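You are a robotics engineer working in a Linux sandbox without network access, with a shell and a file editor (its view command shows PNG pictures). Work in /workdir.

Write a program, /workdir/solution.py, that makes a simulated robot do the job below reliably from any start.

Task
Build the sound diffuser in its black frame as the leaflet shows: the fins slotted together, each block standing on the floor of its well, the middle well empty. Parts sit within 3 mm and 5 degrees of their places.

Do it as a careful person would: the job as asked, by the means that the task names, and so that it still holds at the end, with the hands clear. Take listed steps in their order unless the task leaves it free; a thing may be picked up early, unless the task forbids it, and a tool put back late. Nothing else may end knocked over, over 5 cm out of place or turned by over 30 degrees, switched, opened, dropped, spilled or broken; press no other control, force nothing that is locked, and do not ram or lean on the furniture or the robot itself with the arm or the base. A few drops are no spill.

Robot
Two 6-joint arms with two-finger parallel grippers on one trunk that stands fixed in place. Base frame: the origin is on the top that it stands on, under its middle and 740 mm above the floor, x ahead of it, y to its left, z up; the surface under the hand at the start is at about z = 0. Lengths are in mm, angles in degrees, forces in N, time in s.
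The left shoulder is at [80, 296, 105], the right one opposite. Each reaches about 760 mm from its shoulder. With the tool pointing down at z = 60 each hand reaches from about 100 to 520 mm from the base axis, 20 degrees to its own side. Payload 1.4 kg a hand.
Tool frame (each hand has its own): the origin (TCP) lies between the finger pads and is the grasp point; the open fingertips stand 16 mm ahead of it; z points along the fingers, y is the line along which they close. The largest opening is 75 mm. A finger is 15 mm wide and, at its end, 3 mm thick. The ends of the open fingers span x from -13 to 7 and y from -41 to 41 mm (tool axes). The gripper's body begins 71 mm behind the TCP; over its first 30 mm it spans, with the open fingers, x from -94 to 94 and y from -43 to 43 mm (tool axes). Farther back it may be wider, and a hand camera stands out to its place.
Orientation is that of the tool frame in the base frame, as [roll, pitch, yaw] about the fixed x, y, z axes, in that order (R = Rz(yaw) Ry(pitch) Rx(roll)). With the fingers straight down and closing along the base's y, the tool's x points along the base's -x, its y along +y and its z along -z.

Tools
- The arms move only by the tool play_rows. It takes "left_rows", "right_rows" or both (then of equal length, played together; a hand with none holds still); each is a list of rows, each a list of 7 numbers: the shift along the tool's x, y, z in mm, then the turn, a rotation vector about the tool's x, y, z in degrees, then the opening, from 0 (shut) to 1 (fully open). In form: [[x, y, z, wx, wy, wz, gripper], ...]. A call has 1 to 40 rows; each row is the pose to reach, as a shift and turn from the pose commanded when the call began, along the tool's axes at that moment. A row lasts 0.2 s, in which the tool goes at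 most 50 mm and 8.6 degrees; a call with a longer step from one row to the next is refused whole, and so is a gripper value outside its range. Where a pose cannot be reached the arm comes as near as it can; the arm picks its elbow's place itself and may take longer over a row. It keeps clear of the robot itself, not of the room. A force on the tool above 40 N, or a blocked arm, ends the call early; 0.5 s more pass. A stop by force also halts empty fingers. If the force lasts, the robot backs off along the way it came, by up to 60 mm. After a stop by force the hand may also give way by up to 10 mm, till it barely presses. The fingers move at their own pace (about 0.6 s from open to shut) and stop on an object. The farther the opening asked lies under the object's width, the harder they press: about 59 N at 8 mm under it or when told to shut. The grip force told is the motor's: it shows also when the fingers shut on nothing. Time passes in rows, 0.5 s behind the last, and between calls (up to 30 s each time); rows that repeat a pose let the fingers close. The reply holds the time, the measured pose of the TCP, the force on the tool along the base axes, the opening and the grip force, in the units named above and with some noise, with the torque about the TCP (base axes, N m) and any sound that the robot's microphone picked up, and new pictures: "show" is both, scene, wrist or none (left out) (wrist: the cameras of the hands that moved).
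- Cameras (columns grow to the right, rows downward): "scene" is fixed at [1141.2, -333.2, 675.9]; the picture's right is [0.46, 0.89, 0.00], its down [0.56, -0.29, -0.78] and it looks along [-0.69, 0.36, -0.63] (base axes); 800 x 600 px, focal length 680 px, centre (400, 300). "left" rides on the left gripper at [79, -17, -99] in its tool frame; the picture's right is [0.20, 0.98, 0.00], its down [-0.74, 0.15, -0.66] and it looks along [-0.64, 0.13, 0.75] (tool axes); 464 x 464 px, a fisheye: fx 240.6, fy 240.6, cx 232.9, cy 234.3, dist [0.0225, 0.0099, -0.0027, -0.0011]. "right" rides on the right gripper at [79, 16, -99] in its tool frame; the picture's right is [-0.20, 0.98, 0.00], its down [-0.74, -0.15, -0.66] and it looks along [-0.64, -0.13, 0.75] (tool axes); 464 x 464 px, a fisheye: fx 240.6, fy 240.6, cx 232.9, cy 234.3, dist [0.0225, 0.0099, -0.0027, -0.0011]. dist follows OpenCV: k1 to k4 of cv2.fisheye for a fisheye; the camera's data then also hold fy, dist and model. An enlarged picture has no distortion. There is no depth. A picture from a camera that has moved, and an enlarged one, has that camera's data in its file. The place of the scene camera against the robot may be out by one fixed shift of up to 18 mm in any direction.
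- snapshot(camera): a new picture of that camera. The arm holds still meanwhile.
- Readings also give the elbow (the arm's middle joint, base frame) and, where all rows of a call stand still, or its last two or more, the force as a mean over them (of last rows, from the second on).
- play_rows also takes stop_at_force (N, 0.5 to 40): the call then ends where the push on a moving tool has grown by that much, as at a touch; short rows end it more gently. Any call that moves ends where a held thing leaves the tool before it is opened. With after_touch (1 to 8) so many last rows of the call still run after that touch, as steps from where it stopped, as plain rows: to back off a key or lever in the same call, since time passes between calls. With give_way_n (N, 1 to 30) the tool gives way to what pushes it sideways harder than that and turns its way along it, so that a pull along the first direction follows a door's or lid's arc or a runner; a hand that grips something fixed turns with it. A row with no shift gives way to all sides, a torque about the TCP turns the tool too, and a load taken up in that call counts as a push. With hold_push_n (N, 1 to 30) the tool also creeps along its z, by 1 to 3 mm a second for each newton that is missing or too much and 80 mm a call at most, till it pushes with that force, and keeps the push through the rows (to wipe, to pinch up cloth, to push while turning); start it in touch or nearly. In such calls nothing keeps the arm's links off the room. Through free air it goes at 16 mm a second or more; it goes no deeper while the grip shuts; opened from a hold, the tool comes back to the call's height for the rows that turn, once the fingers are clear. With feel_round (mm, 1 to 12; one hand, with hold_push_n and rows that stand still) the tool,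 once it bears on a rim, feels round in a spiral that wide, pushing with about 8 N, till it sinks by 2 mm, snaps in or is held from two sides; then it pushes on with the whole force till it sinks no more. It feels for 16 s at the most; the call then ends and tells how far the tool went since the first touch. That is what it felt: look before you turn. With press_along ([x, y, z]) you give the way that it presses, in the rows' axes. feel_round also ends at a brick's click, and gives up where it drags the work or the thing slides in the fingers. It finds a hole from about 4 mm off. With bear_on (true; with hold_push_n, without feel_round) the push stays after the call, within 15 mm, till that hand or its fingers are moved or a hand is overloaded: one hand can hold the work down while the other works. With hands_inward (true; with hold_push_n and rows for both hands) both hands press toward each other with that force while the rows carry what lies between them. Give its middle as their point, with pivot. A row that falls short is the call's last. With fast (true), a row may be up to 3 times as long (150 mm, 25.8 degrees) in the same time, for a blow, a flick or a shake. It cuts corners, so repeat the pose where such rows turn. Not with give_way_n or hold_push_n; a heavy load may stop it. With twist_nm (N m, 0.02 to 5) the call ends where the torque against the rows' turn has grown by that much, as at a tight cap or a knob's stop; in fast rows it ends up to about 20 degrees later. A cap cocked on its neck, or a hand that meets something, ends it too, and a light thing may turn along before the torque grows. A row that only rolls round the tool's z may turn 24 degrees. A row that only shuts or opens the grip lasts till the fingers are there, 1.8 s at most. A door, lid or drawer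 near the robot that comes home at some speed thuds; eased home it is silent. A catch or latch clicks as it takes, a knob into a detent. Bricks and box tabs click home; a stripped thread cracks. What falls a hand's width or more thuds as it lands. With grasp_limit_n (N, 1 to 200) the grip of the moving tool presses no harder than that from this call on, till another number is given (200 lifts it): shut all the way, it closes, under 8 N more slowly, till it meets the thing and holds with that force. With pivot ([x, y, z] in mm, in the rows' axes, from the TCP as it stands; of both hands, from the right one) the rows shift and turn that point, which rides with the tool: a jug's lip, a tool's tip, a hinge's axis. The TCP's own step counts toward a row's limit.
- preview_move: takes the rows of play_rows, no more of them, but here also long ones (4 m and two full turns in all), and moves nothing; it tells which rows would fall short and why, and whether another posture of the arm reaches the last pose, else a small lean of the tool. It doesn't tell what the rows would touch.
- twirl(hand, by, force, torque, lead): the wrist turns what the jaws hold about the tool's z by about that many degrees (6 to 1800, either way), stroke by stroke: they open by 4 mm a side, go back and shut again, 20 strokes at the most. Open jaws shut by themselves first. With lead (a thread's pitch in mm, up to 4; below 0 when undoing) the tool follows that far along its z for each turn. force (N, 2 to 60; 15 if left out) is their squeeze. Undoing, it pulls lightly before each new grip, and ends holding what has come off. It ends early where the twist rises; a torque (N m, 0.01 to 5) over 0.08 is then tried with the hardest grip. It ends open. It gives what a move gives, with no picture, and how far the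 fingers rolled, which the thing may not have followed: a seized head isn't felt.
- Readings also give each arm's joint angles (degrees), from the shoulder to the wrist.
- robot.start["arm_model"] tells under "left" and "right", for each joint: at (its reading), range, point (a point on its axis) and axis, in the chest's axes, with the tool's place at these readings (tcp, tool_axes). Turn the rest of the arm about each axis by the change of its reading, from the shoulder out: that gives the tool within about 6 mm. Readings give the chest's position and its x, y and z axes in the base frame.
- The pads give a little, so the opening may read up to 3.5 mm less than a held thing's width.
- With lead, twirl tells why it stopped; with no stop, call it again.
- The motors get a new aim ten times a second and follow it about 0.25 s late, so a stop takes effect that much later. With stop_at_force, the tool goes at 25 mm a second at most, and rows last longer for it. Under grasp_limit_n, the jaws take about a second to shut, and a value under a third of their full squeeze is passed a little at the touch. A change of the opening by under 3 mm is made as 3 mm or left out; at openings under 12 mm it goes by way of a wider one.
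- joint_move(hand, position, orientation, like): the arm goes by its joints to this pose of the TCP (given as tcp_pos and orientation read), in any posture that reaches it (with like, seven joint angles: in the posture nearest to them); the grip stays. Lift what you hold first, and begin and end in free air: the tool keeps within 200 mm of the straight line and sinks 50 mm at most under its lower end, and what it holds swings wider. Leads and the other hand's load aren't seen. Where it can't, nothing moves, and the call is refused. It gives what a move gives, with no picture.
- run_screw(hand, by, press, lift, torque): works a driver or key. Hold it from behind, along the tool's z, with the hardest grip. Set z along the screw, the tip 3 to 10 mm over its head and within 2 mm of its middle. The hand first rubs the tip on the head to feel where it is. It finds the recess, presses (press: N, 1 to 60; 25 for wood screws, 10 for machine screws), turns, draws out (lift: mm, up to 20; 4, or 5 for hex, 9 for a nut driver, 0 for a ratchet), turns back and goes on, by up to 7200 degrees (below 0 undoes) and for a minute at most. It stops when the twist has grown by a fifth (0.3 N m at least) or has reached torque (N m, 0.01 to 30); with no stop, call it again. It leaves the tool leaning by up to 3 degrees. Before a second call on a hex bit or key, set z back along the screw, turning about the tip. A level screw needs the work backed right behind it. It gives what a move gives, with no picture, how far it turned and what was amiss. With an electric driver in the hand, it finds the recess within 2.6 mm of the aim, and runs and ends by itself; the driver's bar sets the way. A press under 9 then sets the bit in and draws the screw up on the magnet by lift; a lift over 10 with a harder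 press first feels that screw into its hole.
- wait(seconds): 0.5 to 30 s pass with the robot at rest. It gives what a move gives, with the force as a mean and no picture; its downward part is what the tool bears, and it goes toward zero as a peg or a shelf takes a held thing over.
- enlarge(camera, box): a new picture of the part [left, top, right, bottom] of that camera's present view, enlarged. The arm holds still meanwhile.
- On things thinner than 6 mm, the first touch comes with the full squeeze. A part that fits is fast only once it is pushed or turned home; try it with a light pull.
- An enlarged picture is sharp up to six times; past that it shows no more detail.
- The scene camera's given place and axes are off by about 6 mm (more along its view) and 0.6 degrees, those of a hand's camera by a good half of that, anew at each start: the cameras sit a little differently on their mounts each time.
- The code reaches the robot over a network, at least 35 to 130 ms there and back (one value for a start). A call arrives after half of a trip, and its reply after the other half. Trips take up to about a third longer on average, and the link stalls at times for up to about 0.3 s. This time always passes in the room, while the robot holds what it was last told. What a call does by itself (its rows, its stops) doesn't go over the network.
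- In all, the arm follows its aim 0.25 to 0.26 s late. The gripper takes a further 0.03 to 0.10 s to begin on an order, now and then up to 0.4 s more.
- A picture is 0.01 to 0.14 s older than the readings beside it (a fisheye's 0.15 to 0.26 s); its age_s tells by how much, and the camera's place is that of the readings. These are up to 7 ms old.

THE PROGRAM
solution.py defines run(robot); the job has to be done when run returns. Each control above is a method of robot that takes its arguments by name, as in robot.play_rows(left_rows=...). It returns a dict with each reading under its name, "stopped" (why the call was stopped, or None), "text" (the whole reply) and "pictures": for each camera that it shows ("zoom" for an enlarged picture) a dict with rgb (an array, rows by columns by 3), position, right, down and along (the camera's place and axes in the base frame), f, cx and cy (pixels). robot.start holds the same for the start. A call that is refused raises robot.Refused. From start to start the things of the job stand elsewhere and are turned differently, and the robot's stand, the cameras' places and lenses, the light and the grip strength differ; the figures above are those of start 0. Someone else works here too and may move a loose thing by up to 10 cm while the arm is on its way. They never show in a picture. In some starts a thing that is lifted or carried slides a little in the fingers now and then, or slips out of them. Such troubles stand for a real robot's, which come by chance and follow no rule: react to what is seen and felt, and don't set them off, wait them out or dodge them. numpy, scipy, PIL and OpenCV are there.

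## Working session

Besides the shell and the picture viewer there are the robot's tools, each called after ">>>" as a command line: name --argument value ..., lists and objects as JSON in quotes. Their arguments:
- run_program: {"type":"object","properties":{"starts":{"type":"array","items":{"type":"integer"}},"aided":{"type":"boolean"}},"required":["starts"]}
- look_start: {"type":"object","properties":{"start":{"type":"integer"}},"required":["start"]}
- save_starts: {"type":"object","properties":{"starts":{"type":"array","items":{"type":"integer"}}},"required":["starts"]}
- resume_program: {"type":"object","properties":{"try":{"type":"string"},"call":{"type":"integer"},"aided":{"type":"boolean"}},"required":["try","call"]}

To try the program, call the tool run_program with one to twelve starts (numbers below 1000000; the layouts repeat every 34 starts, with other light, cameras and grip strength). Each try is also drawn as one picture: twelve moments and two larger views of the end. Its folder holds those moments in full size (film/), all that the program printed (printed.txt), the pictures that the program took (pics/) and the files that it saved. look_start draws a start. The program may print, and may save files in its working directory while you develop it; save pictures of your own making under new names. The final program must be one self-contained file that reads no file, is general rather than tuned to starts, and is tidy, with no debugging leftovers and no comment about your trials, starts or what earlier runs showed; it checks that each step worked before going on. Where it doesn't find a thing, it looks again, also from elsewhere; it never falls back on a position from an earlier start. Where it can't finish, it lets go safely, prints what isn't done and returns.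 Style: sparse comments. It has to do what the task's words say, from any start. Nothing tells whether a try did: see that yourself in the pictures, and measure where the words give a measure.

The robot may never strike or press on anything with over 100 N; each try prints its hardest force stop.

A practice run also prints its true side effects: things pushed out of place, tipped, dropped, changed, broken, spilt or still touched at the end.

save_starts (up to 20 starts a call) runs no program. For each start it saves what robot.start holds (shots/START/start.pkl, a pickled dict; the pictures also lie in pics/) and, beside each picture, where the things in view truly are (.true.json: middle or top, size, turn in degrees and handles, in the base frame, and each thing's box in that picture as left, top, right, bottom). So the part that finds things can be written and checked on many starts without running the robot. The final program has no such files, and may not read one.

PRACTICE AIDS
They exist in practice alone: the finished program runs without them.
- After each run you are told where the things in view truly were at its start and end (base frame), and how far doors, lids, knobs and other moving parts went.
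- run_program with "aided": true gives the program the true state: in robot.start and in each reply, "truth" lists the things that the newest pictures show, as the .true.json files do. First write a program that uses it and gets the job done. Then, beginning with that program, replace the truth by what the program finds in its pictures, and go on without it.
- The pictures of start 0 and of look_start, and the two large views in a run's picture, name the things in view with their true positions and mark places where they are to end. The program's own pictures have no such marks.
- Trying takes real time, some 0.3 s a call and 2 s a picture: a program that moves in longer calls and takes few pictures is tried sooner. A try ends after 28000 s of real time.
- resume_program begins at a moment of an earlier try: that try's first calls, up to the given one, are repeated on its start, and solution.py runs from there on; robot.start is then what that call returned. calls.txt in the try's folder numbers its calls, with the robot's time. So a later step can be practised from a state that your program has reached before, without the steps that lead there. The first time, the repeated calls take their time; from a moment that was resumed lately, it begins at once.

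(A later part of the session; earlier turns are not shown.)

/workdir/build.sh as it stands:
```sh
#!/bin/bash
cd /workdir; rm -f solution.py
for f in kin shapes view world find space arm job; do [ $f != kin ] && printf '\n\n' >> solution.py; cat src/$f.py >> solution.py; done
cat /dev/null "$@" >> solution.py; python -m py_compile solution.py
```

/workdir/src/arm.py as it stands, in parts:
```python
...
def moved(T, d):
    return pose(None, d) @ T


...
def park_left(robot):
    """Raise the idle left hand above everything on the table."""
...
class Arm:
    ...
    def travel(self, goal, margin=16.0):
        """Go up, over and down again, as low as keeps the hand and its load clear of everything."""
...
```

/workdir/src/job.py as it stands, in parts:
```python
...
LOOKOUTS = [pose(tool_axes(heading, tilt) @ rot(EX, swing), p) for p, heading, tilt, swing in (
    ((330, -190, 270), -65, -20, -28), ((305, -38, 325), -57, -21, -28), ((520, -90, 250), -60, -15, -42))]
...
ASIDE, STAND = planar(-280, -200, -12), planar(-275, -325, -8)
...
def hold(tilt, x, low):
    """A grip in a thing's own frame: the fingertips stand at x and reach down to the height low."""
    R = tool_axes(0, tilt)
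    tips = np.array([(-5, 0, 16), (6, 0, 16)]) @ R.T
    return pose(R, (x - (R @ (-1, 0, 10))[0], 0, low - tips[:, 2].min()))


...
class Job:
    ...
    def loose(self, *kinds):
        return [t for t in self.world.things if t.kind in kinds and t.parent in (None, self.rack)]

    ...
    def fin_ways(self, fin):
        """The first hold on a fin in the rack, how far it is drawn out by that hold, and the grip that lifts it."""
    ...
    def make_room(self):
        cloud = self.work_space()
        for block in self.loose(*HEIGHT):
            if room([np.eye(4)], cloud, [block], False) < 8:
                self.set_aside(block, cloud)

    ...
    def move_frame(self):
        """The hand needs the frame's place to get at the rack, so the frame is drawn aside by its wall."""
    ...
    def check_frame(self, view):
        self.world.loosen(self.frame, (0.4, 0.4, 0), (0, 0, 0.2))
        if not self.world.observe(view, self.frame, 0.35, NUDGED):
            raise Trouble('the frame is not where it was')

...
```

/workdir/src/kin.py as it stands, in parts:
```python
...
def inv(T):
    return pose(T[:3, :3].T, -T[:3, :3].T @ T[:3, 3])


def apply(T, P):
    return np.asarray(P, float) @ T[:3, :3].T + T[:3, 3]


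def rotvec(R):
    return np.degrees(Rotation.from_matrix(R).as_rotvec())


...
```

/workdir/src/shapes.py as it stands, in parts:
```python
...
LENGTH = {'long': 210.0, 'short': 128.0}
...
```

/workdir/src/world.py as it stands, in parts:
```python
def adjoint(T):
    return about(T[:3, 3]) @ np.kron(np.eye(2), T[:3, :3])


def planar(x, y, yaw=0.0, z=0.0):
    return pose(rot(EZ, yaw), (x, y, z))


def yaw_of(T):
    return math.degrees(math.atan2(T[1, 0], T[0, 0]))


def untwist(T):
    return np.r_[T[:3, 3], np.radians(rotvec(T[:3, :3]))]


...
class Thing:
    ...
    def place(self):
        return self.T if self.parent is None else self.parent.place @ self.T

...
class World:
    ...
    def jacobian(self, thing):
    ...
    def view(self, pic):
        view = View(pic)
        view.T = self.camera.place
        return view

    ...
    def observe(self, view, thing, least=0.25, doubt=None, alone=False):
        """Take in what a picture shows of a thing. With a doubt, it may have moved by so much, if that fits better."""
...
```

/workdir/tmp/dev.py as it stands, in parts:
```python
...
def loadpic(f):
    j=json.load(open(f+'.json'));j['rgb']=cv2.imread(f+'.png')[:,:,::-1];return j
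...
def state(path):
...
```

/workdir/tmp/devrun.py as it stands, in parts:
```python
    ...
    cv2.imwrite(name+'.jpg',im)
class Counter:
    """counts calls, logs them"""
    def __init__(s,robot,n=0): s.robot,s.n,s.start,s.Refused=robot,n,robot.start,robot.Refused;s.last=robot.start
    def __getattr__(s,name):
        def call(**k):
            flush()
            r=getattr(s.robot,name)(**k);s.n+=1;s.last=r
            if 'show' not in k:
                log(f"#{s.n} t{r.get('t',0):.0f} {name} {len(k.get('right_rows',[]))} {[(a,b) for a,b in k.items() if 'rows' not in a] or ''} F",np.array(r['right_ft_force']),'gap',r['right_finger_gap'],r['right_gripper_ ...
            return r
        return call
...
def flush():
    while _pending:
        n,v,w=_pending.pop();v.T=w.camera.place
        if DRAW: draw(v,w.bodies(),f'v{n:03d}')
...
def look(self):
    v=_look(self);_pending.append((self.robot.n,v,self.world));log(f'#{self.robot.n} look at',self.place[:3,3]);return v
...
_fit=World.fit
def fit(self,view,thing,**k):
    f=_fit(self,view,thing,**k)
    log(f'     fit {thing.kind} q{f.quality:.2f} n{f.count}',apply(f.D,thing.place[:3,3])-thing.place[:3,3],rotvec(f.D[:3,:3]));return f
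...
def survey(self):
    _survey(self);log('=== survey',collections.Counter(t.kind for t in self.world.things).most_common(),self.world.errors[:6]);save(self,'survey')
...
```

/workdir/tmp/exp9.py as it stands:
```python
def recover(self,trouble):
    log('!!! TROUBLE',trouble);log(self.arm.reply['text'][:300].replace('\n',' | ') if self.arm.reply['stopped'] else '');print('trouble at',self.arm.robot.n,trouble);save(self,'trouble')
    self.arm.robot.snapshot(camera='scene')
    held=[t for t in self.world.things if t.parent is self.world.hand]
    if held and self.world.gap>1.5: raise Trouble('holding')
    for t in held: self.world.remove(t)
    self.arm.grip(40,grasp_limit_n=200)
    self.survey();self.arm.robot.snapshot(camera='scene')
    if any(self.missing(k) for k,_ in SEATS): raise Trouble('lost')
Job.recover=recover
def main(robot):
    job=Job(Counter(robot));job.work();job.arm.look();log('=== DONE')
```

```bash
cd /workdir && cat src/kin.py src/shapes.py src/view.py src/find.py; cat tmp/brief.py tmp/last.sh tmp/dev.py
```

```text
import functools
import itertools
import math

import cv2
import numpy as np
from scipy.spatial import ConvexHull
from scipy.spatial.transform import Rotation

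EX, EY, EZ = np.eye(3)


def rot(axis, degrees):
    return cv2.Rodrigues(np.asarray(axis, float) * math.radians(degrees))[0]


def pose(R=None, p=(0, 0, 0)):
    T = np.eye(4)
    if R is not None:
        T[:3, :3] = R
    T[:3, 3] = p
    return T


def inv(T):
    return pose(T[:3, :3].T, -T[:3, :3].T @ T[:3, 3])


def apply(T, P):
    return np.asarray(P, float) @ T[:3, :3].T + T[:3, 3]


def rotvec(R):
    return np.degrees(Rotation.from_matrix(R).as_rotvec())


def tool_axes(heading, tilt):
    """Fingers leaning by tilt from straight down toward heading, closing on a level line."""
    return rot(EZ, heading) @ rot(EY, -tilt) @ np.diag([-1.0, 1.0, -1.0])


LOW = np.array([-148, -88, 14, -88, 2, -118.0])
HIGH = np.array([173, 118, 175, 88, 178, 118.0])


def joints(T, hand='right'):
    """Joint angles for a tool pose and the stretch (mm) left in the arm."""
    side = -1 if hand == 'right' else 1
    x, z = T[:3, 0], T[:3, 2]
    w = T[:3, 3] - 166.3 * z - 44 * x - (60, 300 * side, 105)
    az = math.atan2(w[1], w[0])
    er = np.array([math.cos(az), math.sin(az), 0])
    et = np.array([-er[1], er[0], 0])
    lean = math.atan2(z @ er, -z[2])
    r = math.hypot(w[0], w[1]) - 20 - 74 * math.sin(lean)
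    h = w[2] + 74 * math.cos(lean)
    d = math.hypot(r, h)
    a, b = 264.0, 252.24
    bend = math.acos(np.clip((d * d - a * a - b * b) / (2 * a * b), -1, 1))
    q2 = math.degrees(math.atan2(r, h) - math.atan2(b * math.sin(bend), a + b * math.cos(bend)))
    q3 = math.degrees(bend) + 13.76
    q4 = 180 - math.degrees(lean) - q2 - q3
    q5 = 90 + side * math.degrees(math.asin(np.clip(z @ et, -1, 1)))
    x0 = -(math.cos(lean) * er + math.sin(lean) * EZ)
    q6 = -side * math.degrees(math.atan2(np.cross(x0, x) @ z, x0 @ x))
    return np.array([-side * math.degrees(az), q2, q3, q4, q5, q6]), a + b - d


def margin(T, hand='right'):
    q, stretch = joints(T, hand)
    return min((q - LOW).min(), (HIGH - q).min()) if stretch > 0 else stretch


def chain(q):
    """The right arm at these angles: the tool's pose, and each joint's axis and a point on it."""
    points = np.array([(60, -300, 64), (80, -300, 105), (80, -300, 369), (325, -300, 429), (325, -300, 355), (325, -300, 355.0)])
    axes = np.array([EZ, EY, EY, EY, -EX, -EZ])
    T = np.eye(4)
    for i, turn in enumerate(np.asarray(q) - (0, 0, 90, 90, 90, 0)):
        points[i], axes[i] = apply(T, points[i]), T[:3, :3] @ axes[i]
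        T = pose(None, points[i]) @ pose(rot(axes[i], turn)) @ pose(None, -points[i]) @ T
    return T @ pose(tool_axes(0, 0), (281, -300, 188.7)), axes, points
PITCH, FLOOR, RIM, FIN_HEIGHT, BLOCK = 41.0, 18.0, 36.0, 34.0, 36.0
FRAME_SIZE = (225.0, 143.0)
RACK_SIZE = (100.0, 230.0)
RACK_FLOOR, RACK_TOP = 5.0, 14.0
HEIGHT = {'maple': 50.0, 'bamboo': 68.0, 'padauk': 86.0, 'walnut': 104.0}
LENGTH = {'long': 210.0, 'short': 128.0}
TONE = {'table': (0, 0, 0), 'black': (-0.75, 0.27, -0.01), 'fin': (-0.23, 0.84, 0.07), 'maple': (0.2, 0.53, 0.04),
        'bamboo': (-0.25, 1.37, 0.26), 'padauk': (-0.55, 1.35, -0.23), 'walnut': (-0.78, 0.8, -0.03),
        'paper': (0.45, 0.3, 0.0)}
MATERIALS = list(TONE) + ['hand']


class Solid:
    """A convex body: its corners, its face planes (n.p <= d) and its edges."""

    def __init__(self, corners):
        self.corners = np.array(corners, float)
        eq = np.unique(np.round(ConvexHull(self.corners).equations, 6), axis=0)
        self.n, self.d = eq[:, :3], -eq[:, 3]
        on = (np.abs(self.corners @ self.n.T - self.d) < 1e-3).astype(int)
        i, j = np.nonzero(np.triu(on @ on.T >= 2, 1))
        self.edges = np.stack([self.corners[i], self.corners[j]], 1)


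def box(xs, ys, zs):
    return Solid([(x, y, z) for x in xs for y in ys for z in zs])


def tooth(a, b, foot, end, across, along_x=True, cut=(1.5, 1.5)):
    """A strip from a to b whose free end has chamfered corners."""
    back = math.copysign(1, foot - end)
    outline = {(a, foot), (b, foot), (a, end + back * cut[0]), (a + cut[0], end),
               (b, end + back * cut[1]), (b - cut[1], end)}
    return Solid([(u, v, z) if along_x else (v, u, z) for u, z in outline for v in across])


def spans(half, wells, slot=4.5):
    """The stretches between the slots of a row of wells."""
    cuts = [(i - (wells - 2) / 2) * PITCH for i in range(wells - 1)]
    return list(zip([-half] + [c + slot / 2 for c in cuts], [c - slot / 2 for c in cuts] + [half]))


def frame_solids():
    x, y = FRAME_SIZE[0] / 2, FRAME_SIZE[1] / 2
    solids = [box((-x, x), (-y, y), (0, FLOOR))]
    for s in (-1, 1):
        solids += [box((-x, x), (s * (y - 7), s * y), (FLOOR, RIM)), box((s * (x - 7), s * x), (7 - y, y - 7), (FLOOR, RIM))]
        solids += [tooth(a, b, FLOOR, RIM, (s * (y - 12), s * (y - 7))) for a, b in spans(x - 7, 5)]
        solids += [tooth(a, b, FLOOR, RIM, (s * (x - 12), s * (x - 7)), False) for a, b in spans(y - 12, 3)]
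    return solids


def fin_solids(kind):
    half, mid = LENGTH[kind] / 2, FIN_HEIGHT / 2
    wells, spine, end = (5, 0, FIN_HEIGHT) if kind == 'long' else (3, FIN_HEIGHT, 0)
    return [box((-half, half), (-2, 2), (spine, mid))] + [tooth(a, b, mid, end, (-2, 2)) for a, b in spans(half, wells)]


RACK_SLOTS = [(k - 2.5) * 38.0 for k in range(6)]


def rack_solids():
    x, y = RACK_SIZE[0] / 2, RACK_SIZE[1] / 2
    bars = zip([-y] + [s + 2.5 for s in RACK_SLOTS], [s - 2.5 for s in RACK_SLOTS] + [y])
    return [box((-x, x), (-y, y), (0, RACK_FLOOR))] + [box((-x, x), ys, (RACK_FLOOR, RACK_TOP)) for ys in bars]


def hand_solids(gap, grow=0.0):
    """Fingers and body in the tool frame."""
    solids = [box((-96 - grow, 10 + grow), (-46 - grow, 46 + grow), (-170, -66 + grow))]
    for s in (-1, 1):
        for levels in (((16, -5, 3), (5, -13, 5), (-18, -23, 10)), ((-18, -23, 10), (-42, -48, 18)),
                       ((-42, -48, 18), (-58, -94, 24), (-71, -94, 24))):
            solids.append(Solid([(x, s * y, z + grow * (z > 10)) for z, back, thick in levels
                                 for x in (back - grow, 7 + grow) for y in (gap / 2 - grow, gap / 2 + thick + grow)]))
    return solids


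def tip_solids(gap):
    return [Solid([(x, s * (gap / 2 + y), z) for z, back, thick in ((16, -5, 2.75), (-6, -24, 6.65))
                   for x in (back, 6) for y in (0, thick)]) for s in (-1, 1)]


SHAPES = {'frame': frame_solids(), 'rack': rack_solids(), 'long': fin_solids('long'), 'short': fin_solids('short'),
          **{kind: [box((-18, 18), (-18, 18), (0, h))] for kind, h in HEIGHT.items()}}
MATERIAL = {'frame': 'black', 'rack': 'fin', 'long': 'fin', 'short': 'fin', **{kind: kind for kind in HEIGHT}}
def tones(rgb):
    """Log brightness, warmth and greenness; a colour cast only shifts them."""
    r, g, b = np.moveaxis(np.log(np.asarray(rgb, np.float32) + 8), -1, 0)
    return np.stack([(r + g + b) / 3, r - b, g - (r + b) / 2], -1)


TONES = np.array(list(TONE.values()) + [TONE['black']])


class View:
    """A picture with its lens and its camera pose T."""

    def __init__(self, pic):
        self.rgb = cv2.GaussianBlur(np.asarray(pic['rgb'], np.float32), (0, 0), 0.7)
        u, _, vt = np.linalg.svd(np.stack([pic['right'], pic['down'], pic['along']], 1))
        self.T = pose(u @ vt, pic['position'])
        self.f, self.centre = float(pic['f']), np.array([pic['cx'], pic['cy']]) - 0.5
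        self.dist = pic.get('dist')
        self.size = np.array(self.rgb.shape[1::-1])

    def bent(self, angle):
        return angle * (1 + sum(k * angle ** (2 * i + 2) for i, k in enumerate(self.dist)))

    def project(self, P):
        C = apply(inv(self.T), P)
        if self.dist is None:
            return self.centre + self.f * C[..., :2] / np.maximum(C[..., 2:], 1e-3)
        r = np.hypot(C[..., 0], C[..., 1]) + 1e-9
        angle = np.minimum(np.arctan2(r, C[..., 2]), 1.5)
        return self.centre + self.f * C[..., :2] * (self.bent(angle) / r)[..., None]

    def rays(self, uv):
        xy = (np.asarray(uv, float) - self.centre) / self.f
        r = np.linalg.norm(xy, axis=-1, keepdims=True) + 1e-9
        angle = np.arctan(r)
        if self.dist is not None:
            angle = r
            for _ in range(5):
                angle = angle * r / self.bent(angle)
        return np.concatenate([xy / r * np.sin(angle), np.cos(angle)], -1) @ self.T[:3, :3].T

    def shows(self, uv, border=3):
        ok = ((uv > border) & (uv < self.size - 1 - border)).all(-1)
        if self.dist is not None:
            ok &= np.linalg.norm(uv - self.centre, axis=-1) < 1.1 * self.f - border
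        return ok

    def sample(self, uv):
        return cv2.remap(self.rgb, np.float32(uv[..., 0]), np.float32(uv[..., 1]), cv2.INTER_LINEAR,
                         borderMode=cv2.BORDER_REPLICATE)


def cast(origin, dirs, bodies):
    """For each ray: the index of the body and solid that it meets first, the distance and the face's plane."""
    best = np.full(len(dirs), 1e5)
    hit = np.full((len(dirs), 2), -1)
    plane = np.tile([0.0, 0, 1, 0], (len(dirs), 1))
    for b, (T, solids, _) in enumerate(bodies):
        o, local = apply(inv(T), origin), dirs @ T[:3, :3]
        for s, solid in enumerate(solids):
            to = solid.corners - o
            to /= np.linalg.norm(to, axis=1, keepdims=True)
            mid = to.mean(0)
            idx = np.nonzero(local @ mid >= (to @ mid).min() - 1e-9 if (to @ mid).min() > 0 else best > 0)[0]
            if not len(idx):
                continue
            slope = local[idx] @ solid.n.T + 1e-12
            t = (solid.d - solid.n @ o) / slope
            enter = np.where(slope < 0, t, -1e9)
            face, near = enter.argmax(1), enter.max(1)
            ok = (near < np.where(slope > 0, t, 1e9).min(1)) & (near > 0) & (near < best[idx])
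            idx, face = idx[ok], face[ok]
            best[idx], hit[idx] = near[ok], (b, s)
            n = solid.n[face] @ T[:3, :3].T
            plane[idx] = np.column_stack([n, solid.d[face] + n @ T[:3, 3]])
    return hit, best, plane


class Edges:
    """Points on the visible edges of some bodies, and how much the picture looks like an edge beside each."""

    def __init__(self, view, bodies, wanted, reach, spacing=4.0):
        P, along, owner = [], [], []
        for b in wanted:
            T, solids, _ = bodies[b]
            E = apply(T, np.concatenate([s.edges for s in solids]))
            which = np.concatenate([[i] * len(s.edges) for i, s in enumerate(solids)])
            d = E[:, 1] - E[:, 0]
            px = np.linalg.norm(np.diff(view.project(E), axis=1)[:, 0], axis=1)
            count = np.minimum(px / spacing, np.linalg.norm(d, axis=1) / 1.5).astype(int)
            k = np.repeat(np.arange(len(E)), count)
            at = (np.arange(len(k)) - np.repeat(np.cumsum(count) - count, count) + 0.5) / count[k]
            P.append(E[k, 0] + d[k] * at[:, None])
            along.append(d[k] / np.linalg.norm(d[k], axis=1, keepdims=True))
            owner.append(np.column_stack([np.full(len(k), b), which[k]]))
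        P, along, owner = map(np.concatenate, (P, along, owner))
        uv = view.project(P)
        keep = view.shows(uv, 5)
        P, along, owner, uv = P[keep], along[keep], owner[keep], uv[keep]
        t = view.project(P + 0.1 * along) - uv
        t /= np.linalg.norm(t, axis=1, keepdims=True) + 1e-12
        n = np.column_stack([-t[:, 1], t[:, 0]])
        material = np.array([MATERIALS.index(m) for _, _, m in bodies] + [0])
        (h0, _, f0), (h1, _, f1) = (cast(view.T[:3, 3], view.rays(uv + s * n), bodies) for s in (-1.6, 1.6))
        m0, m1 = material[h0[:, 0]], material[h1[:, 0]]
        own = [(h == owner).all(1) & (np.abs((f[:, :3] * P).sum(1) - f[:, 3]) < 0.01) for h, f in ((h0, f0), (h1, f1))]
        alike = (m0 == m1) & ((f0[:, :3] * f1[:, :3]).sum(1) > 0.9)
        keep = (own[0] | own[1]) & ~alike & (np.maximum(m0, m1) < MATERIALS.index('hand'))
        self.P, self.body, self.uv, self.n = P[keep], owner[keep, 0], uv[keep], n[keep]
        self.outline = (m0 != m1)[keep]
        self.reach = reach
        self.slope = np.stack([((view.project(self.P + 0.05 * e) - self.uv) * self.n).sum(1) / 0.05 for e in np.eye(3)], 1)
        self.score = self.offset = np.zeros((0, 2 * reach + 1))
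        if keep.any():
            self.measure(view, t[keep], (TONES[m1] - TONES[m0])[keep])

    def measure(self, view, t, step):
        s = np.arange(-self.reach - 3, self.reach + 4)
        line = self.uv[:, None] + s[:, None] * self.n[:, None]
        rgb = np.mean([view.sample(line + k * t[:, None]) for k in (-2, -1, 0, 1, 2)], 0)
        rise = np.linalg.norm(rgb[:, 2:] - rgb[:, :-2], axis=2)
        a, b, c = rise[:, 1:-3], rise[:, 2:-2], rise[:, 3:-1]
        peak = (b > a) & (b >= c) & view.shows(line[:, 3:-3])
        self.offset = s[3:-3] + np.where(peak, 0.5 * (a - c) / np.minimum(a - 2 * b + c, -1e-6), 0)
        tone = tones(rgb)
        change = (tone[:, 5:-1] - tone[:, 1:-5]) * (0.45, 1, 1.5)
        want = step * (0.45, 1, 1.5)
        match = (change * want[:, None]).sum(2) / ((want ** 2).sum(1)[:, None] + 1e-6)
        contrast = b / (rgb[:, 3:-3].mean(2) + 25)
        self.score = peak * np.where(self.outline[:, None], np.clip(match * 1.5, 0, 1) * contrast / (contrast + 0.05),
                                     0.6 * contrast ** 2 / (contrast ** 2 + 0.12 ** 2))

    def nearest(self, expect, width):
        """The best edge near the expected offsets: its offset and its weight."""
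        w = self.score * np.exp(-0.5 * ((self.offset - expect[:, None]) / np.reshape(width, (-1, 1))) ** 2)
        k = w.argmax(1)
        rows = np.arange(len(k))
        return self.offset[rows, k], w[rows, k]

    def shifts(self):
        """Pixels across each edge for a twist (mm, radians about the base origin) of its body."""
        return np.column_stack([self.slope, np.cross(self.P, self.slope)])


def twist(d):
    return pose(Rotation.from_rotvec(d[3:]).as_matrix(), d[:3])


def about(p):
    """Maps a twist about the point p to the same twist about the base origin."""
    A = np.eye(6)
    A[:3, 3:] = np.cross(p, np.eye(3)).T
    return A


def spread(T, mm, degrees):
    """Covariance of a twist about the base origin, from sigmas along the axes of the pose T."""
    A = about(T[:3, 3]) @ np.kron(np.eye(2), T[:3, :3])
    return A @ np.diag(np.r_[np.ones(3) * mm, np.ones(3) * np.radians(degrees)] ** 2 + 1e-12) @ A.T


def search(edges, J, start, root, rng):
    """Best parameters for edges that lie J.z off, by a population that narrows down on the picture's edges."""
    reach = edges.reach
    pick = rng.permutation(len(J))[:350]
    J, score = J[pick], np.pad(edges.score[pick], ((0, 0), (1, 1)))
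    rows = np.arange(len(J))[:, None]
    Z = start + rng.standard_normal((1500, J.shape[1])) @ root.T
    width = max(reach / 8, 1.5)
    while True:
        table = np.zeros_like(score)
        for k in range(-int(2 * width), int(2 * width) + 1):
            table = np.maximum(table, np.roll(score, k, 1) * math.exp(-0.5 * (k / width) ** 2))
        table[:, [0, -1]] = 0
        for _ in range(2):
            at = np.clip(np.rint(J @ Z.T).astype(int) + reach + 1, 0, 2 * reach + 2)
            value = table[rows, at].mean(0) - 0.002 * (Z ** 2).sum(1)
            Z = Z[np.argsort(-value)[:60]]
            step = np.linalg.cholesky(np.linalg.inv(J.T @ J / len(J) / (0.7 * width) ** 2 + 4 * np.linalg.inv(root @ root.T)))
            Z = np.vstack([Z, np.repeat(Z, 14, 0) + rng.standard_normal((840, J.shape[1])) @ step.T])
        if width <= 1.5:
            return Z[:60]
        width = max(width / 1.6, 1.5)


def settle(edges, J, z, base, widths):
    """Weighted least squares on the nearest edges; z is whitened, so its prior is the unit ball."""
    for width in widths:
        offset, w = edges.nearest(J @ (z - base), width)
        w = w * min(1.0, 120 / (w.sum() + 1e-9)) / (0.8 * width) ** 2
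        info = (J.T * w) @ J
        z = np.linalg.solve(info + np.eye(len(z)), (J.T * w) @ (offset + J @ base))
    return z, info, edges.nearest(J @ (z - base), 1.2)[1]


class Fit:
    """The rigid move D of the moving bodies that lays the edges of the wanted ones on those of the picture."""

    def __init__(self, view, bodies, wanted, moving, cov):
        rng = np.random.default_rng(0)
        pivot = np.mean([bodies[b][0][:3, 3] for b in wanted], 0)
        back = np.linalg.inv(about(pivot))
        L = np.linalg.cholesky(back @ cov @ back.T + 1e-10 * np.eye(6))
        z, root = np.zeros(6), np.eye(6)
        self.D, self.quality, self.count, self.info = np.eye(4), 0.0, 0, np.zeros((6, 6))
        edges = Edges(view, bodies, wanted, 1)
        for turn in range(4):
            if len(edges.P) < 8:
                return
            J = edges.shifts() @ about(pivot) @ L
            reach = int(np.clip(2.6 * np.percentile(np.linalg.norm(J @ root, axis=1), 75), 4, 70))
            moved = [(self.D @ T if b in moving else T, s, m) for b, (T, s, m) in enumerate(bodies)]
            edges = Edges(view, moved, wanted, reach)
            if len(edges.P) < 8:
                return
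            J, base = edges.shifts() @ about(pivot) @ L, z
            starts = [z]
            if reach > 5:
                starts += list(base + search(edges, J, np.zeros(6), root, rng)[:48:6])
            tries = [settle(edges, J, s, base, (2.5, 1.8, 1.2, 1.0)) for s in starts]
            z, info, w = max(tries, key=lambda t: t[2].mean() - 0.002 * t[0] @ t[0])
            self.D = pose(None, pivot) @ twist(L @ z) @ pose(None, -pivot)
            moved_px = np.abs(J @ (z - base)).mean()
            root = np.linalg.cholesky(np.linalg.inv(J.T @ J / len(J) / (0.5 + 0.08 * moved_px) ** 2 + np.eye(6)))
            if moved_px < 1.0 and reach < 12:
                break
        self.quality, self.count, self.edges, self.weights = float(w.mean()), len(w), edges, w
        self.sigmas = float(np.linalg.norm(z))
        W = np.linalg.inv(about(pivot) @ L)
        self.info = W.T @ info @ W
BOX_EDGES = np.array([s for s in np.ndindex(3, 3, 3) if s.count(1) == 1]) - 1


def covered(view, bodies):
    """Which pixels show one of these bodies."""
    w, h = view.size // 3
    uv = (np.stack(np.meshgrid(np.arange(w), np.arange(h)), -1).reshape(-1, 2) + 0.5) * view.size / (w, h) - 0.5
    hit = cast(view.T[:3, 3], view.rays(uv), bodies)[0][:, 0] >= 0
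    mask = np.float32(hit | ~view.shows(uv, 0)).reshape(h, w)
    return cv2.resize(mask, tuple(view.size)) > 0.4


def likeness(view):
    """For each material, how likely each pixel shows it. Tones count from the table's, the bluest thing in sight."""
    tone = tones(view.rgb)
    lit = tone[tone[..., 0] > 3.8]
    tone = tone - np.median(lit[lit[:, 1] < np.percentile(lit[:, 1], 8) + 0.08], 0)
    odds = {m: np.exp(-0.5 * (((tone - t) / (0.38, 0.07 + 0.07 * t[1], 0.035 + 0.12 * abs(t[2]))) ** 2).sum(2))
            for m, t in TONE.items()}
    total = sum(odds.values()) + 0.01
    return {m: np.float32(odd / total) for m, odd in odds.items()}


def lookup(view, image, P):
    uv = np.rint(view.project(P)).astype(int)
    return image[np.clip(uv[..., 1], 0, image.shape[0] - 1), np.clip(uv[..., 0], 0, image.shape[1] - 1)]


def spot(view, like, hidden, size, band, area):
    """Places (score, x, y, yaw) on the table where a box of this size fills an outline of its colour."""
    half = np.array(size) / 2
    like = np.where(hidden, np.float32(0.4), like)
    centres = np.array([(x, y, half[2]) for x in np.arange(*area[:2], band) for y in np.arange(*area[2:], band)])
    centres = centres[lookup(view, cv2.blur(like * ~hidden, (5, 5)), centres) > 0.35]
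    points = BOX_EDGES[:, None] + (BOX_EDGES == 0)[:, None] * np.array([-0.75, -0.25, 0.25, 0.75])[:, None]
    found = []
    step = 90 / math.ceil(max(half[:2]) * 1.6 / band)
    for yaw in np.arange(0, 90 if size[0] == size[1] else 180, step):
        R = rot(EZ, yaw)
        eye = (view.T[:3, 3] - centres) @ R
        outline = (eye[:, None] * BOX_EDGES > half).sum(2) == 1
        inner, outer = (lookup(view, like, centres[:, None, None] + (points * h) @ R.T).mean(2)
                        for h in (np.maximum(half - band, 0), half + band))
        score = ((inner - 0.7 * outer) * outline).sum(1) / np.maximum(outline.sum(1), 1)
        found += [(s, *c[:2], yaw) for s, c in zip(score, centres) if s > 0.25]
    best = []
    for f in sorted(found, reverse=True):
        if all(math.dist(f[1:3], b[1:3]) > max(min(half[:2]), 15) for b in best):
            best.append(f)
    return best
import sys,re,glob
d=sorted(glob.glob('/workdir/runs/*'))[-int(sys.argv[1]) if len(sys.argv)>1 else -1];print(d)
L=open(d+'/log.txt').read().split('\n');F='';k=0
for i,l in enumerate(L):
    m=re.match(r'#(\d+) t\d+ play_rows.* F (\[.*?\])(.*)',l)
    if m: F=m.group(1)+' '+re.sub(r'\s+',' ',m.group(2))
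    if m and len(m.group(3).split())>3: print(l)
    if 'REL' in l:
        k+=1
        if k%2==0: print(F,re.sub(r'\s+',' ',l))
    elif not re.match(r'#|     (fit|line)',l): print(l[:200])
#!/bin/bash
# last.sh [n] : log of the n-th last run
d=$(ls -d /workdir/runs/* | tail -${1:-1} | head -1); echo $d; cut -c1-150 $d/log.txt
import json,pickle,os,sys,glob
for _f in ('kin','shapes','view','world','find','space','arm','job'): exec(compile(open(f'/workdir/src/{_f}.py').read(),_f+'.py','exec'))
np.set_printoptions(precision=2,suppress=True,linewidth=200)
def loadpic(f):
    j=json.load(open(f+'.json'));j['rgb']=cv2.imread(f+'.png')[:,:,::-1];return j
def body(kind,T): return (T,SHAPES[kind],MATERIAL[kind])
def draw(view,e,sc=2,g=0.7,w=None):
    im=(255*(view.rgb[:,:,::-1]/255.)**g).astype(np.uint8);im=cv2.resize(im,None,fx=sc,fy=sc,interpolation=cv2.INTER_CUBIC)
    if w is None: w=e.nearest(np.zeros(len(e.P)),1.2)[1]
    for u,k in zip(e.uv,w): cv2.circle(im,tuple(np.int32(((u+.5)*sc-.5)*16)),16,(0,255,0) if k>.25 else (0,0,255),-1,cv2.LINE_AA,4)
    return im
def fitcam(view,bodies,wanted,reaches=(30,20,12,6,4,3),extra=None):
    for reach in reaches:
        e=Edges(view,bodies,wanted,reach);c=e.P.mean(0)
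        J=np.column_stack([e.slope,np.cross(e.P-c,e.slope)]);d=np.zeros(6)
        for wd in (reach/1.5,reach/2,reach/3,reach/3):
            o,w=e.nearest(J@d,wd)
            d=np.linalg.solve((J.T*w)@J+np.diag([1e-2]*3+[1e2]*3),(J.T*w)@o)
        view.T=inv(pose(None,c)@twist(d)@pose(None,-c))@view.T
    e=Edges(view,bodies,wanted,4);o,w=e.nearest(np.zeros(len(e.P)),1.5)
    return e,np.sqrt((w*o*o).sum()/w.sum()),w.mean()
def rd(r): return pose(Rotation.from_euler('xyz',r['right_orientation'],degrees=True).as_matrix(),r['right_tcp_pos'])
def truth(s):
    T={}
    for c in ('scene','left','right'):
        j=json.load(open(f'/workdir/shots/{s%34}/pics/000_{c}.true.json'))
        for t in (j if isinstance(j,list) else j.get('things',j)): T[(t['name'],round(t['centre'][0]),round(t['centre'][1]))]=t
    return list(T.values())
def overlay(view,bodies,sc=1.5,g=.75):
    return draw(view,Edges(view,bodies,range(len(bodies)-1),3,4),sc,g)
def state(path):
    def build(o,seen):
        if isinstance(o,dict) and '__c' in o:
            if id(o) not in seen:
                seen[id(o)]=x=object.__new__(globals()[o['__c']]);x.__dict__.update({k:build(v,seen) for k,v in o.items() if k!='__c'})
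            return seen[id(o)]
        if isinstance(o,list): return [build(v,seen) for v in o]
        if isinstance(o,dict): return {k:build(v,seen) for k,v in o.items()}
        return o
    job=object.__new__(Job);job.__dict__.update(build(pickle.load(open('/workdir/runs/'+path,'rb')),{}));return job
```

```bash
cd /workdir && python - <<'E'
s=open('tmp/devrun.py').read()
s=s.replace("def fit(self,view,thing,**k):\n    f=_fit(self,view,thing,**k)","def fit(self,view,thing,*a,**k):\n    f=_fit(self,view,thing,*a,**k)")
open('tmp/devrun.py','w').write(s)
E
./build.sh tmp/devrun.py tmp/exp9.py
```

```text
(no output)
```

>>> run_program --starts '[1]'

```text
start 1: the program ran to its end; ended at 40 s after 20 calls; force stops 0; side effects: none; picture: runs/022_start1/film.png
truly, at the start (base frame, mm): diffuser frame middle [513.0, -19.0, 18.0], turned -5.0 degrees; long fin middle [760.0, 37.0, 22.0], turned 0.0 degrees; long fin middle [760.0, 75.0, 22.0], turned 0.0 degrees; short fin middle [760.0, -115.0, 22.0], turned 0.0 degrees; short fin middle [760.0, -77.0, 22.0], turned 0.0 degrees; short fin middle [760.0, -39.0, 22.0], turned 0.0 degrees; short fin middle [760.0, -1.0, 22.0], turned 0.0 degrees; maple diffuser block middle [310.0, -174.0, 25.0], turned 34.0 degrees; maple diffuser block middle [245.0, -181.0, 25.0], turned 0.0 degrees; maple diffuser block middle [173.0, -186.0, 25.0], turned 22.0 degrees; maple diffuser block middle [324.0, -103.0, 25.0], turned 17.0 degrees; bamboo diffuser block middle [273.0, -44.0, 34.0], turned -5.0 degrees; bamboo diffuser block middle [270.0, 88.0, 34.0], turned -35.0 degrees; bamboo diffuser block middle [123.0, -122.0, 34.0], turned -20.0 degrees; padauk diffuser block middle [338.0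, 21.0, 43.0], turned -2.0 degrees; padauk diffuser block middle [280.0, 20.0, 43.0], turned -1.0 degrees
truly, at the end (base frame, mm): diffuser frame middle [475.0, -215.0, 18.0], turned -11.0 degrees; long fin middle [760.0, 37.0, 22.0], turned 0.0 degrees; long fin middle [760.0, 75.0, 22.0], turned 0.0 degrees; short fin middle [760.0, -115.0, 22.0], turned 0.0 degrees; short fin middle [760.0, -77.0, 22.0], turned 0.0 degrees; short fin middle [760.0, -39.0, 22.0], turned 0.0 degrees; short fin middle [760.0, -1.0, 22.0], turned 0.0 degrees; maple diffuser block middle [310.0, -174.0, 25.0], turned 34.0 degrees; maple diffuser block middle [173.0, -186.0, 25.0], turned 22.0 degrees; maple diffuser block middle [324.0, -103.0, 25.0], turned 17.0 degrees; bamboo diffuser block middle [273.0, -44.0, 34.0], turned -5.0 degrees; bamboo diffuser block middle [270.0, 88.0, 34.0], turned -35.0 degrees; bamboo diffuser block middle [123.0, -122.0, 34.0], turned -20.0 degrees; padauk diffuser block middle [338.0, 21.0, 43.0], turned -2.0 degrees; padauk diffuser block middle [280.0, 20.0, 43.0], turned -1.0 degrees; padauk diffuser block middle [169.0, 20.0, 43.0], turned 7.0 degrees
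trouble at 19 a fin is not where it was
ws' not in a] or ''} F",np.array(r['right_ft_force']),'gap',r['right_finger_gap'],r['right_gripper_force'],r['stopped'] or '',*[l for l in r['text'].split('\n') if 'sound' in l.lower() or 'heard' in l.lower()])
                                                                                                                                              ~^^^^^^^^^^^^^^^^^^
KeyError: 'right_ft_force'
```

```bash
cd /workdir && cut -c1-160 runs/022_start1/log.txt | grep -v "fit \(maple\|bamboo\|padauk\|walnut\)" | tail -32; ls runs/022_start1
```

```text
    ~~~~~~~~~^^^^^^^^^^^^
  File "solution.py", line 1336, in fill
    _J.append(seat);log(f'=== fill {kind} {seat[:2,3]}');_fill(self,kind,seat);save(self,'in')
                                                         ~~~~~^^^^^^^^^^^^^^^^
  File "solution.py", line 1216, in fill
    self.take_fin(fin)
    ~~~~~~~~~~~~~^^^^^
  File "solution.py", line 1110, in take_fin
    raise Trouble('a fin is not where it was')
<run_path>.Trouble: a fin is not where it was

During handling of the above exception, another exception occurred:

Traceback (most recent call last):
  File "solution.py", line 1319, in run
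    try: main(robot)
         ~~~~^^^^^^^
  File "solution.py", line 1357, in main
    job=Job(Counter(robot));job.work();job.arm.look();log('=== DONE')
                            ~~~~~~~~^^
  File "solution.py", line 1248, in work
    self.recover(trouble)
    ~~~~~~~~~~~~^^^^^^^^^
  File "solution.py", line 1348, in recover
    self.arm.robot.snapshot(camera='scene')
    ~~~~~~~~~~~~~~~~~~~~~~~^^^^^^^^^^^^^^^^
  File "solution.py", line 1272, in call
    log(f"#{s.n} t{r.get('t',0):.0f} {name} {len(k.get('right_rows',[]))} {[(a,b) for a,b in k.items() if 'rows' not in a] or ''} F",np.array(r['right_ft_force'
                                                                                                                                              ~^^^^^^^^^^^^^^^^^
KeyError: 'right_ft_force'

real 47.034566164016724 cpu 3.47345324
calls.txt
film
film.png
log.txt
pics
printed.txt
solution.py
state009.pkl
state019.pkl
v005.jpg
v007.jpg
v009.jpg
v011.jpg
v017.jpg
v019.jpg
```

```bash
cd /workdir && cut -c1-160 runs/022_start1/log.txt | grep -v "fit \(maple\|bamboo\|padauk\|walnut\)" | head -52 | tail -32; sed -i "s/if 'show' not in k:/if 'show' not in k and 'right_ft_force' in r:/" tmp/devrun.py
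```

```text
     fit frame q0.57 n259 [ 4.22 -3.75  2.87] [ 0.1  -0.2  -0.15]
     fit rack q0.34 n279 [ 0.94 -1.68  0.77] [ 0.01 -0.07 -0.56]
     fit rack q0.36 n316 [ 0.18 -0.71 -0.05] [-0.05  0.05 -0.11]
=== survey [('short', 4), ('maple', 4), ('walnut', 4), ('bamboo', 3), ('padauk', 3), ('long', 2), ('frame', 1), ('rack', 1)] [ 0.57 -1.9  -2.68 -1.24 -0.33 -0.8
=== saved 9 survey
=== fill long [ 0.  20.5]
#10 t22 play_rows 15  F [-10.9  -4.8  -3.9] gap 32.3 0.0 
#11 look at [504.74 -77.8   86.21]
     fit frame q0.43 n431 [ 0.72 -3.6   1.31] [-0.56  0.55  0.04]
     fit frame q0.49 n443 [ 4.18 -3.73  0.67] [-0.19  1.04 -0.  ]
#12 t25 play_rows 6  F [4.1 2.5 1.3] gap 32.3 0.0 
     line to [510.79 -78.87  40.09] miss [-0.29  2.03  2.55] [ 0.04 -0.2   0.09]
#13 t26 play_rows 1  F [4.6 4.6 1.5] gap 11.6 59.0 
#14 t32 play_rows 27  F [5.2 4.6 1.3] gap 11.9 59.4 
     line to [ 463.36 -283.11   41.73] miss [5.74 8.41 1.52] [ 0.68 -1.3   1.55]
#15 t33 play_rows 1  F [ 3.5  1.1 -0.6] gap 27.7 0.1 
#16 t34 play_rows 5  F [ 0.  -0.4 -2.3] gap 27.7 0.0 
     line to [ 469.3  -280.25  103.07] miss [ 0.01 -0.55 -2.43] [-0.09  0.24 -0.15]
#17 look at [ 469.42 -280.9   100.64]
     fit frame q0.62 n328 [-1.04  2.38  1.52] [-0.01  0.28 -0.39]
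     fit frame q0.62 n328 [-1.05  2.38  1.53] [-0.02  0.28 -0.39]
#18 t39 play_rows 15  F [-10.   -7.5  -0.5] gap 23.8 0.0 
#19 look at [625.84  49.04  62.53]
     fit rack q0.28 n328 [-0.41 -0.76 -0.59] [-0.59  0.29 -0.07]
     fit long q0.14 n31 [ 0.17  0.07 -0.  ] [-0.    0.   -0.06]
!!! TROUBLE a fin is not where it was

=== saved 19 trouble
Traceback (most recent call last):
  File "solution.py", line 1245, in work
    self.fill(kind, seat)
    ~~~~~~~~~^^^^^^^^^^^^
```

View /workdir/runs/022_start1/v019.jpg

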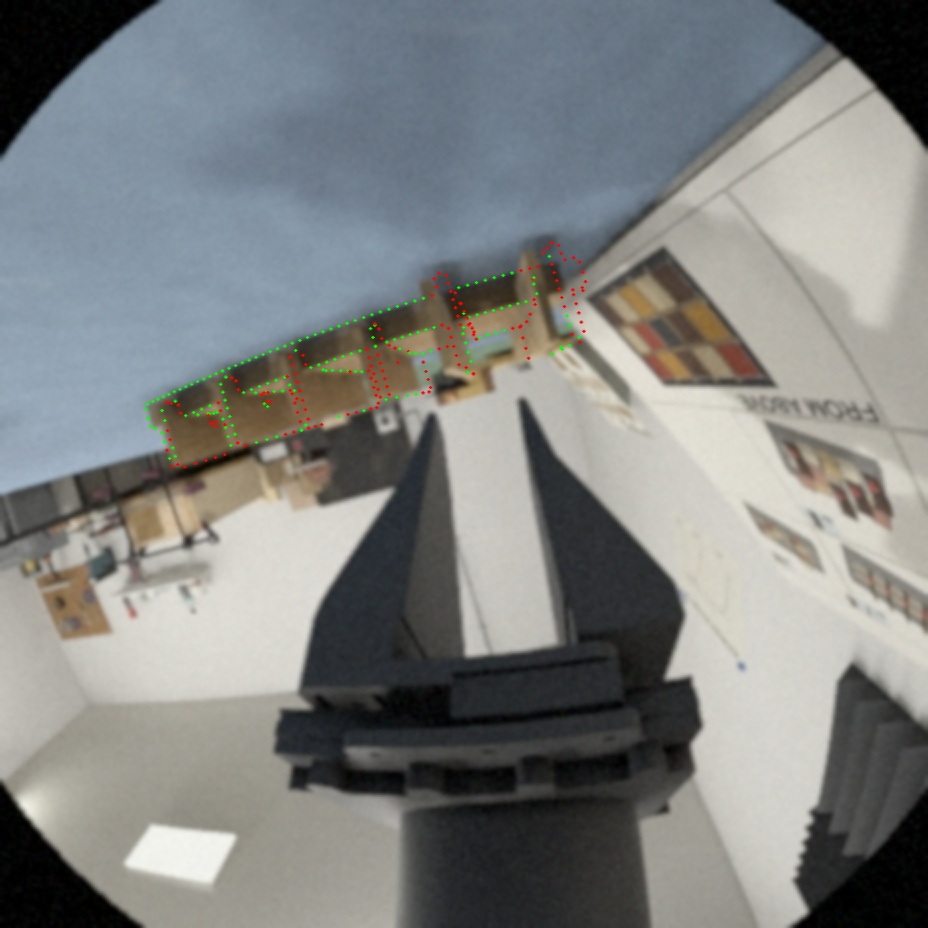

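```bash
cd /workdir && cut -c1-160 runs/022_start1/log.txt | grep -v "fit \(maple\|bamboo\|padauk\|walnut\)" | head -21; ls runs/022_start1/pics | head -30; df -h /workdir | tail -1; head -c 600 runs/022_start1/calls.txt
```

```text
     fit hand q0.43 n99 [ 4.28  3.61 -2.97] [ 0.15 -0.04 -0.08]
#1 t3 play_rows 0  F [-0.5 -1.2 -0.6] gap 74.9 0.1 
#2 t5 play_rows 7  F [ 4.8 -0.3  2.8] gap 74.9 0.2 
     line to [ 390.88 -294.95  200.  ] miss [-0.62  0.11  0.01] [0.04 0.07 0.1 ]
#3 t6 joint_move 0 [('hand', 'right'), ('position', [394.2, -295.0, 208.1]), ('orientation', [179.2, 16.500000000000004, 179.9])] F [0.  0.  0.4] gap 74.9 0.0 
#4 t10 play_rows 15  F [ 1.  -0.1 -0.6] gap 74.9 0.1 
#5 look at [ 328.94 -190.63  271.91]
     fit hand q0.46 n98 [-0.03 -0.01  0.14] [ 0.03 -0.03 -0.09]
     fit frame q0.59 n213 [ -0.41  14.93 -35.5 ] [ 0.68  5.17 -0.49]
     fit rack q0.32 n174 [3.98 1.93 1.3 ] [ 0.08 -0.27  6.1 ]
#6 t14 play_rows 7  F [-4.4 -2.5 -6.7] gap 74.9 0.1 
#7 look at [306.15 -39.21 322.02]
     fit hand q0.32 n98 [-0.02  0.   -0.03] [ 0.01 -0.   -0.03]
     fit frame q0.59 n127 [ 3.74 -8.3   2.38] [-0.52 -0.35 -0.1 ]
     fit frame q0.61 n120 [ 3.89 -8.21  1.82] [ 0.   -0.16  0.17]
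     fit rack q0.45 n80 [ 0.27 -0.62  1.08] [-0.01 -0.13 -0.12]
#8 t17 play_rows 9  F [-6.5 -1.2 -3.5] gap 74.9 0.1 
#9 look at [520.19 -88.05 249.84]
     fit hand q0.45 n99 [-0.01  0.    0.06] [ 0.    0.   -0.03]
     fit frame q0.56 n257 [ 4.22 -3.74  2.71] [-0.06 -0.5  -0.2 ]
     fit frame q0.57 n259 [ 4.22 -3.75  2.87] [ 0.1  -0.2  -0.15]
000_left.json
000_left.png
000_right.json
000_right.png
000_scene.json
000_scene.png
006_right.json
006_right.png
009_right.json
009_right.png
012_right.json
012_right.png
014_right.json
014_right.png
022_right.json
022_right.png
025_right.json
025_right.png
026_scene.json
026_scene.png
/dev/vda        252G  1.9G   80G   3% /
1 3.3 s play_rows
2 5.3 s play_rows
3 6.0 s joint_move
4 9.6 s play_rows
5 10.4 s play_rows
6 13.7 s play_rows
7 14.4 s play_rows
8 17.3 s play_rows
9 18.1 s play_rows
10 22.3 s play_rows
11 23.0 s play_rows
12 24.9 s play_rows
13 25.9 s play_rows
14 31.9 s play_rows
15 32.9 s play_rows
16 34.4 s play_rows
17 35.2 s play_rows
18 38.9 s play_rows
19 39.7 s play_rows
20 39.8 s snapshot
```

```bash
cd /workdir && cat > tmp/t30.py <<'E'
exec(open('tmp/dev.py').read())
job=state('022_start1/state019.pkl');w=job.world
f=sorted(glob.glob('runs/022_start1/pics/*right.png'))[-1][:-4];print(f)
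pic=loadpic(f);v=w.view(pic)
print(w.errors,np.sqrt(np.diag(w.P))[:13]);print('cam',untwist(w.camera.T)[:3],'hand',untwist(w.hand.T))
print('rack',job.rack.place[:3,3],rotvec(job.rack.place[:3,:3]),'frame',job.frame.place[:3,3],rotvec(job.frame.place[:3,:3]))
for d in (None,(2,.5),(4,1),(8,2)):
    ft=w.fit(v,job.rack,False,d);print(d,ft.quality,ft.count,apply(ft.D,job.rack.place[:3,3])-job.rack.place[:3,3],rotvec(ft.D[:3,:3]))
H=w.jacobian(job.rack)-w.jacobian(w.camera);B=np.linalg.inv(adjoint(job.rack.place));print(np.sqrt(np.diag(B@H@w.P@H.T@B.T))*[1,1,1,57,57,57])
for t in w.things: print(t.kind,t.place[:3,3].round(0),round(yaw_of(t.place)),end='; ')
E
python tmp/t30.py
```

```text
runs/022_start1/pics/025_right
[ 0.58 -2.17 -1.91 -2.31 -0.7  -0.66  0.12  0.42 -0.11  0.01 -0.    0.13  0.08] [0.17 0.45 1.02 0.33 0.19 0.25 0.02 0.18 0.34 0.37 0.4  0.04 0.04]
cam [  83.88   14.04 -100.76] hand [ 0.15 -0.28  0.12 -0.   -0.    0.  ]
rack [758.64  -2.72   0.  ] [0.   0.   1.62] frame [ 483.96 -208.87    0.  ] [ 0.    0.   -9.33]
None 0.2772017562580993 328 [ 0.05 -0.18 -0.04] [-0.07  0.05 -0.05]
(2, 0.5) 0.33484085218639836 314 [ 2.96 -3.1  -0.69] [0.04 0.17 0.47]
(4, 1) 0.42034600058244376 304 [10.36 -7.18 -2.08] [-0.09  0.12 -0.59]
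(8, 2) 0.4188677931075488 307 [10.53 -7.24 -2.09] [-0.09  0.16 -0.61]
[0.53 0.33 0.21 0.1  0.16 0.19]
frame [ 484. -209.    0.] -9; rack [759.  -3.   0.] 2; short [761. -98.   5.] 2; short [760. -60.   5.] 2; short [759. -22.   5.] 2; short [758.  16.   5.] 2; long [757.  54.   5.] 2; long [756.  92.   5.] 2; maple [ 248. -181.    0.] 1; maple [ 326. -101.    0.] 19; maple [ 312. -173.    0.] 34; maple [ 175. -188.    0.] 23; bamboo [273. -43.   0.] -4; bamboo [ 124. -125.    0.] 71; bamboo [268.  90.   0.] 58; padauk [337.  25.   0.] 0; padauk [279.  22.   0.] 0; padauk [167.  19.   0.] 9; walnut [332. 143.   0.] 59; walnut [104. 106.   0.] 30; walnut [185. 109.   0.] 76; walnut [259. 172.   0.] 40; 
```

```bash
cd /workdir && python - <<'E'
s=open('tmp/devrun.py').read()
s=s.replace("            r=getattr(s.robot,name)(**k);s.n+=1;s.last=r\n","            r=getattr(s.robot,name)(**k);s.n+=1;s.last=r;record(s.n,name,k,r)\n")
s=s.replace("s.last=robot.start\n","s.last=robot.start;record(n,'start',{},robot.start)\n")
s=s.replace("class Counter:","""_rec=open('replies.pkl','wb')
def record(n,name,k,r):
    r=dict(r);r['pictures']={c:{**p,'rgb':cv2.imencode('.png',np.asarray(p['rgb'],np.uint8))[1]} for c,p in (r.get('pictures') or {}).items() if c!='left'}
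    pickle.dump((n,name,k,r),_rec);_rec.flush()
class Counter:""")
open('tmp/devrun.py','w').write(s)
E
cat > tmp/exp10.py <<'E'
def main(robot):
    job=Job(Counter(robot));park_left(job.arm.robot);job.survey();job.make_room();job.move_frame()
    arm=job.arm
    for fin in sorted(job.loose(*LENGTH),key=lambda f:-f.place[1,3])[::2]:
        first,pull,grip=job.fin_ways(fin);arm.opening=24
        arm.travel(moved(first,(-28,0,26)));v=arm.look();job.world.observe(v,job.rack,0.25,(5,1))
    for T in (job.rack.place@STAND@hold(25,0,60),job.frame.place@hold(15,0,110),job.frame.place@planar(60,30)@hold(25,0,80)):
        arm.travel(T);job.check_frame(arm.look())
    for g in LOOKOUTS[:2]:
        arm.travel(g);arm.look()
E
./build.sh tmp/devrun.py tmp/exp10.py; sed -n 1,60p tmp/t6.py | cut -c1-220
```

```text
exec(open('tmp/dev.py').read())
def logT(D): return np.r_[D[:3,3],Rotation.from_matrix(D[:3,:3]).as_rotvec()]
for s in (0,2,11):
    res=pickle.load(open(f'tmp/cal{s}.pkl','rb'))
    print('mount',np.mean([(inv(r[0])@r[1])[:3,3] for r in res],0),np.std([(inv(r[0])@r[1])[:3,3] for r in res],0))
    for model in ('off','off+sag','off+sag+back','off+sag+sin'):
        A=[];Y=[];TT=[];qp=None
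        for T,C,Ct,qu,info,cmd in res:
            q=joints(T)[0];F,ax,pt=chain(q)
            Jq=np.vstack([np.cross(pt,ax).T,ax.T])*np.pi/180
            cols=[Jq,about(C[:3,3])@np.kron(np.eye(2),C[:3,:3])@np.diag([1,1,1]+[np.pi/180]*3),about([500,-60,0])[:,[0,1,5]]*[1,1,np.pi/180]]
            pr=[2]*6+[3]*3+[.4]*3+[.4,.4,.3]
            if 'sag' in model:
                masses=[((pt[1]+pt[2])/2,1.5,1),((pt[2]+pt[3])/2,1.0,2),(pt[3],.45,3),(pt[4],.4,4),(apply(F,[-44,0,-100]),.7,5)]
                tau=np.array([sum(np.cross(p-pt[i],[0,0,-9.81e-3*m])@ax[i] for p,m,k in masses if k>=i) for i in range(6)])
                cols.append((Jq*tau)[:,1:]);pr+=[.2,.2,.5,.5,.5]
            if 'back' in model:
                cols.append(Jq*np.sign(q-(qp if qp is not None else q)));pr+=[.3]*6
            if 'sin' in model:
                cols.append(Jq*np.sin(np.radians(q-[20,20,80,60,90,0])));pr+=[1]*6
            qp=q
            M=np.linalg.inv(about(T[:3,3]));S=np.diag([1,1,1]+[180/np.pi]*3)
            A.append(S@M@np.hstack(cols));Dm=Ct@inv(C);Y.append(np.r_[apply(Dm,T[:3,3])-T[:3,3],rotvec(Dm[:3,:3])])
        A=np.array(A);Y=np.array(Y);w=np.array([1/.6]*3+[1/.15]*3)
        AA=(A*w[:,None]).reshape(-1,A.shape[2]);x=np.linalg.solve(AA.T@AA+np.diag(1/np.array(pr)**2),AA.T@(Y*w).ravel())
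        print(s,model,'raw',Y.mean(0),'res',(Y-A@x).std(0),'\n   ',x)
```

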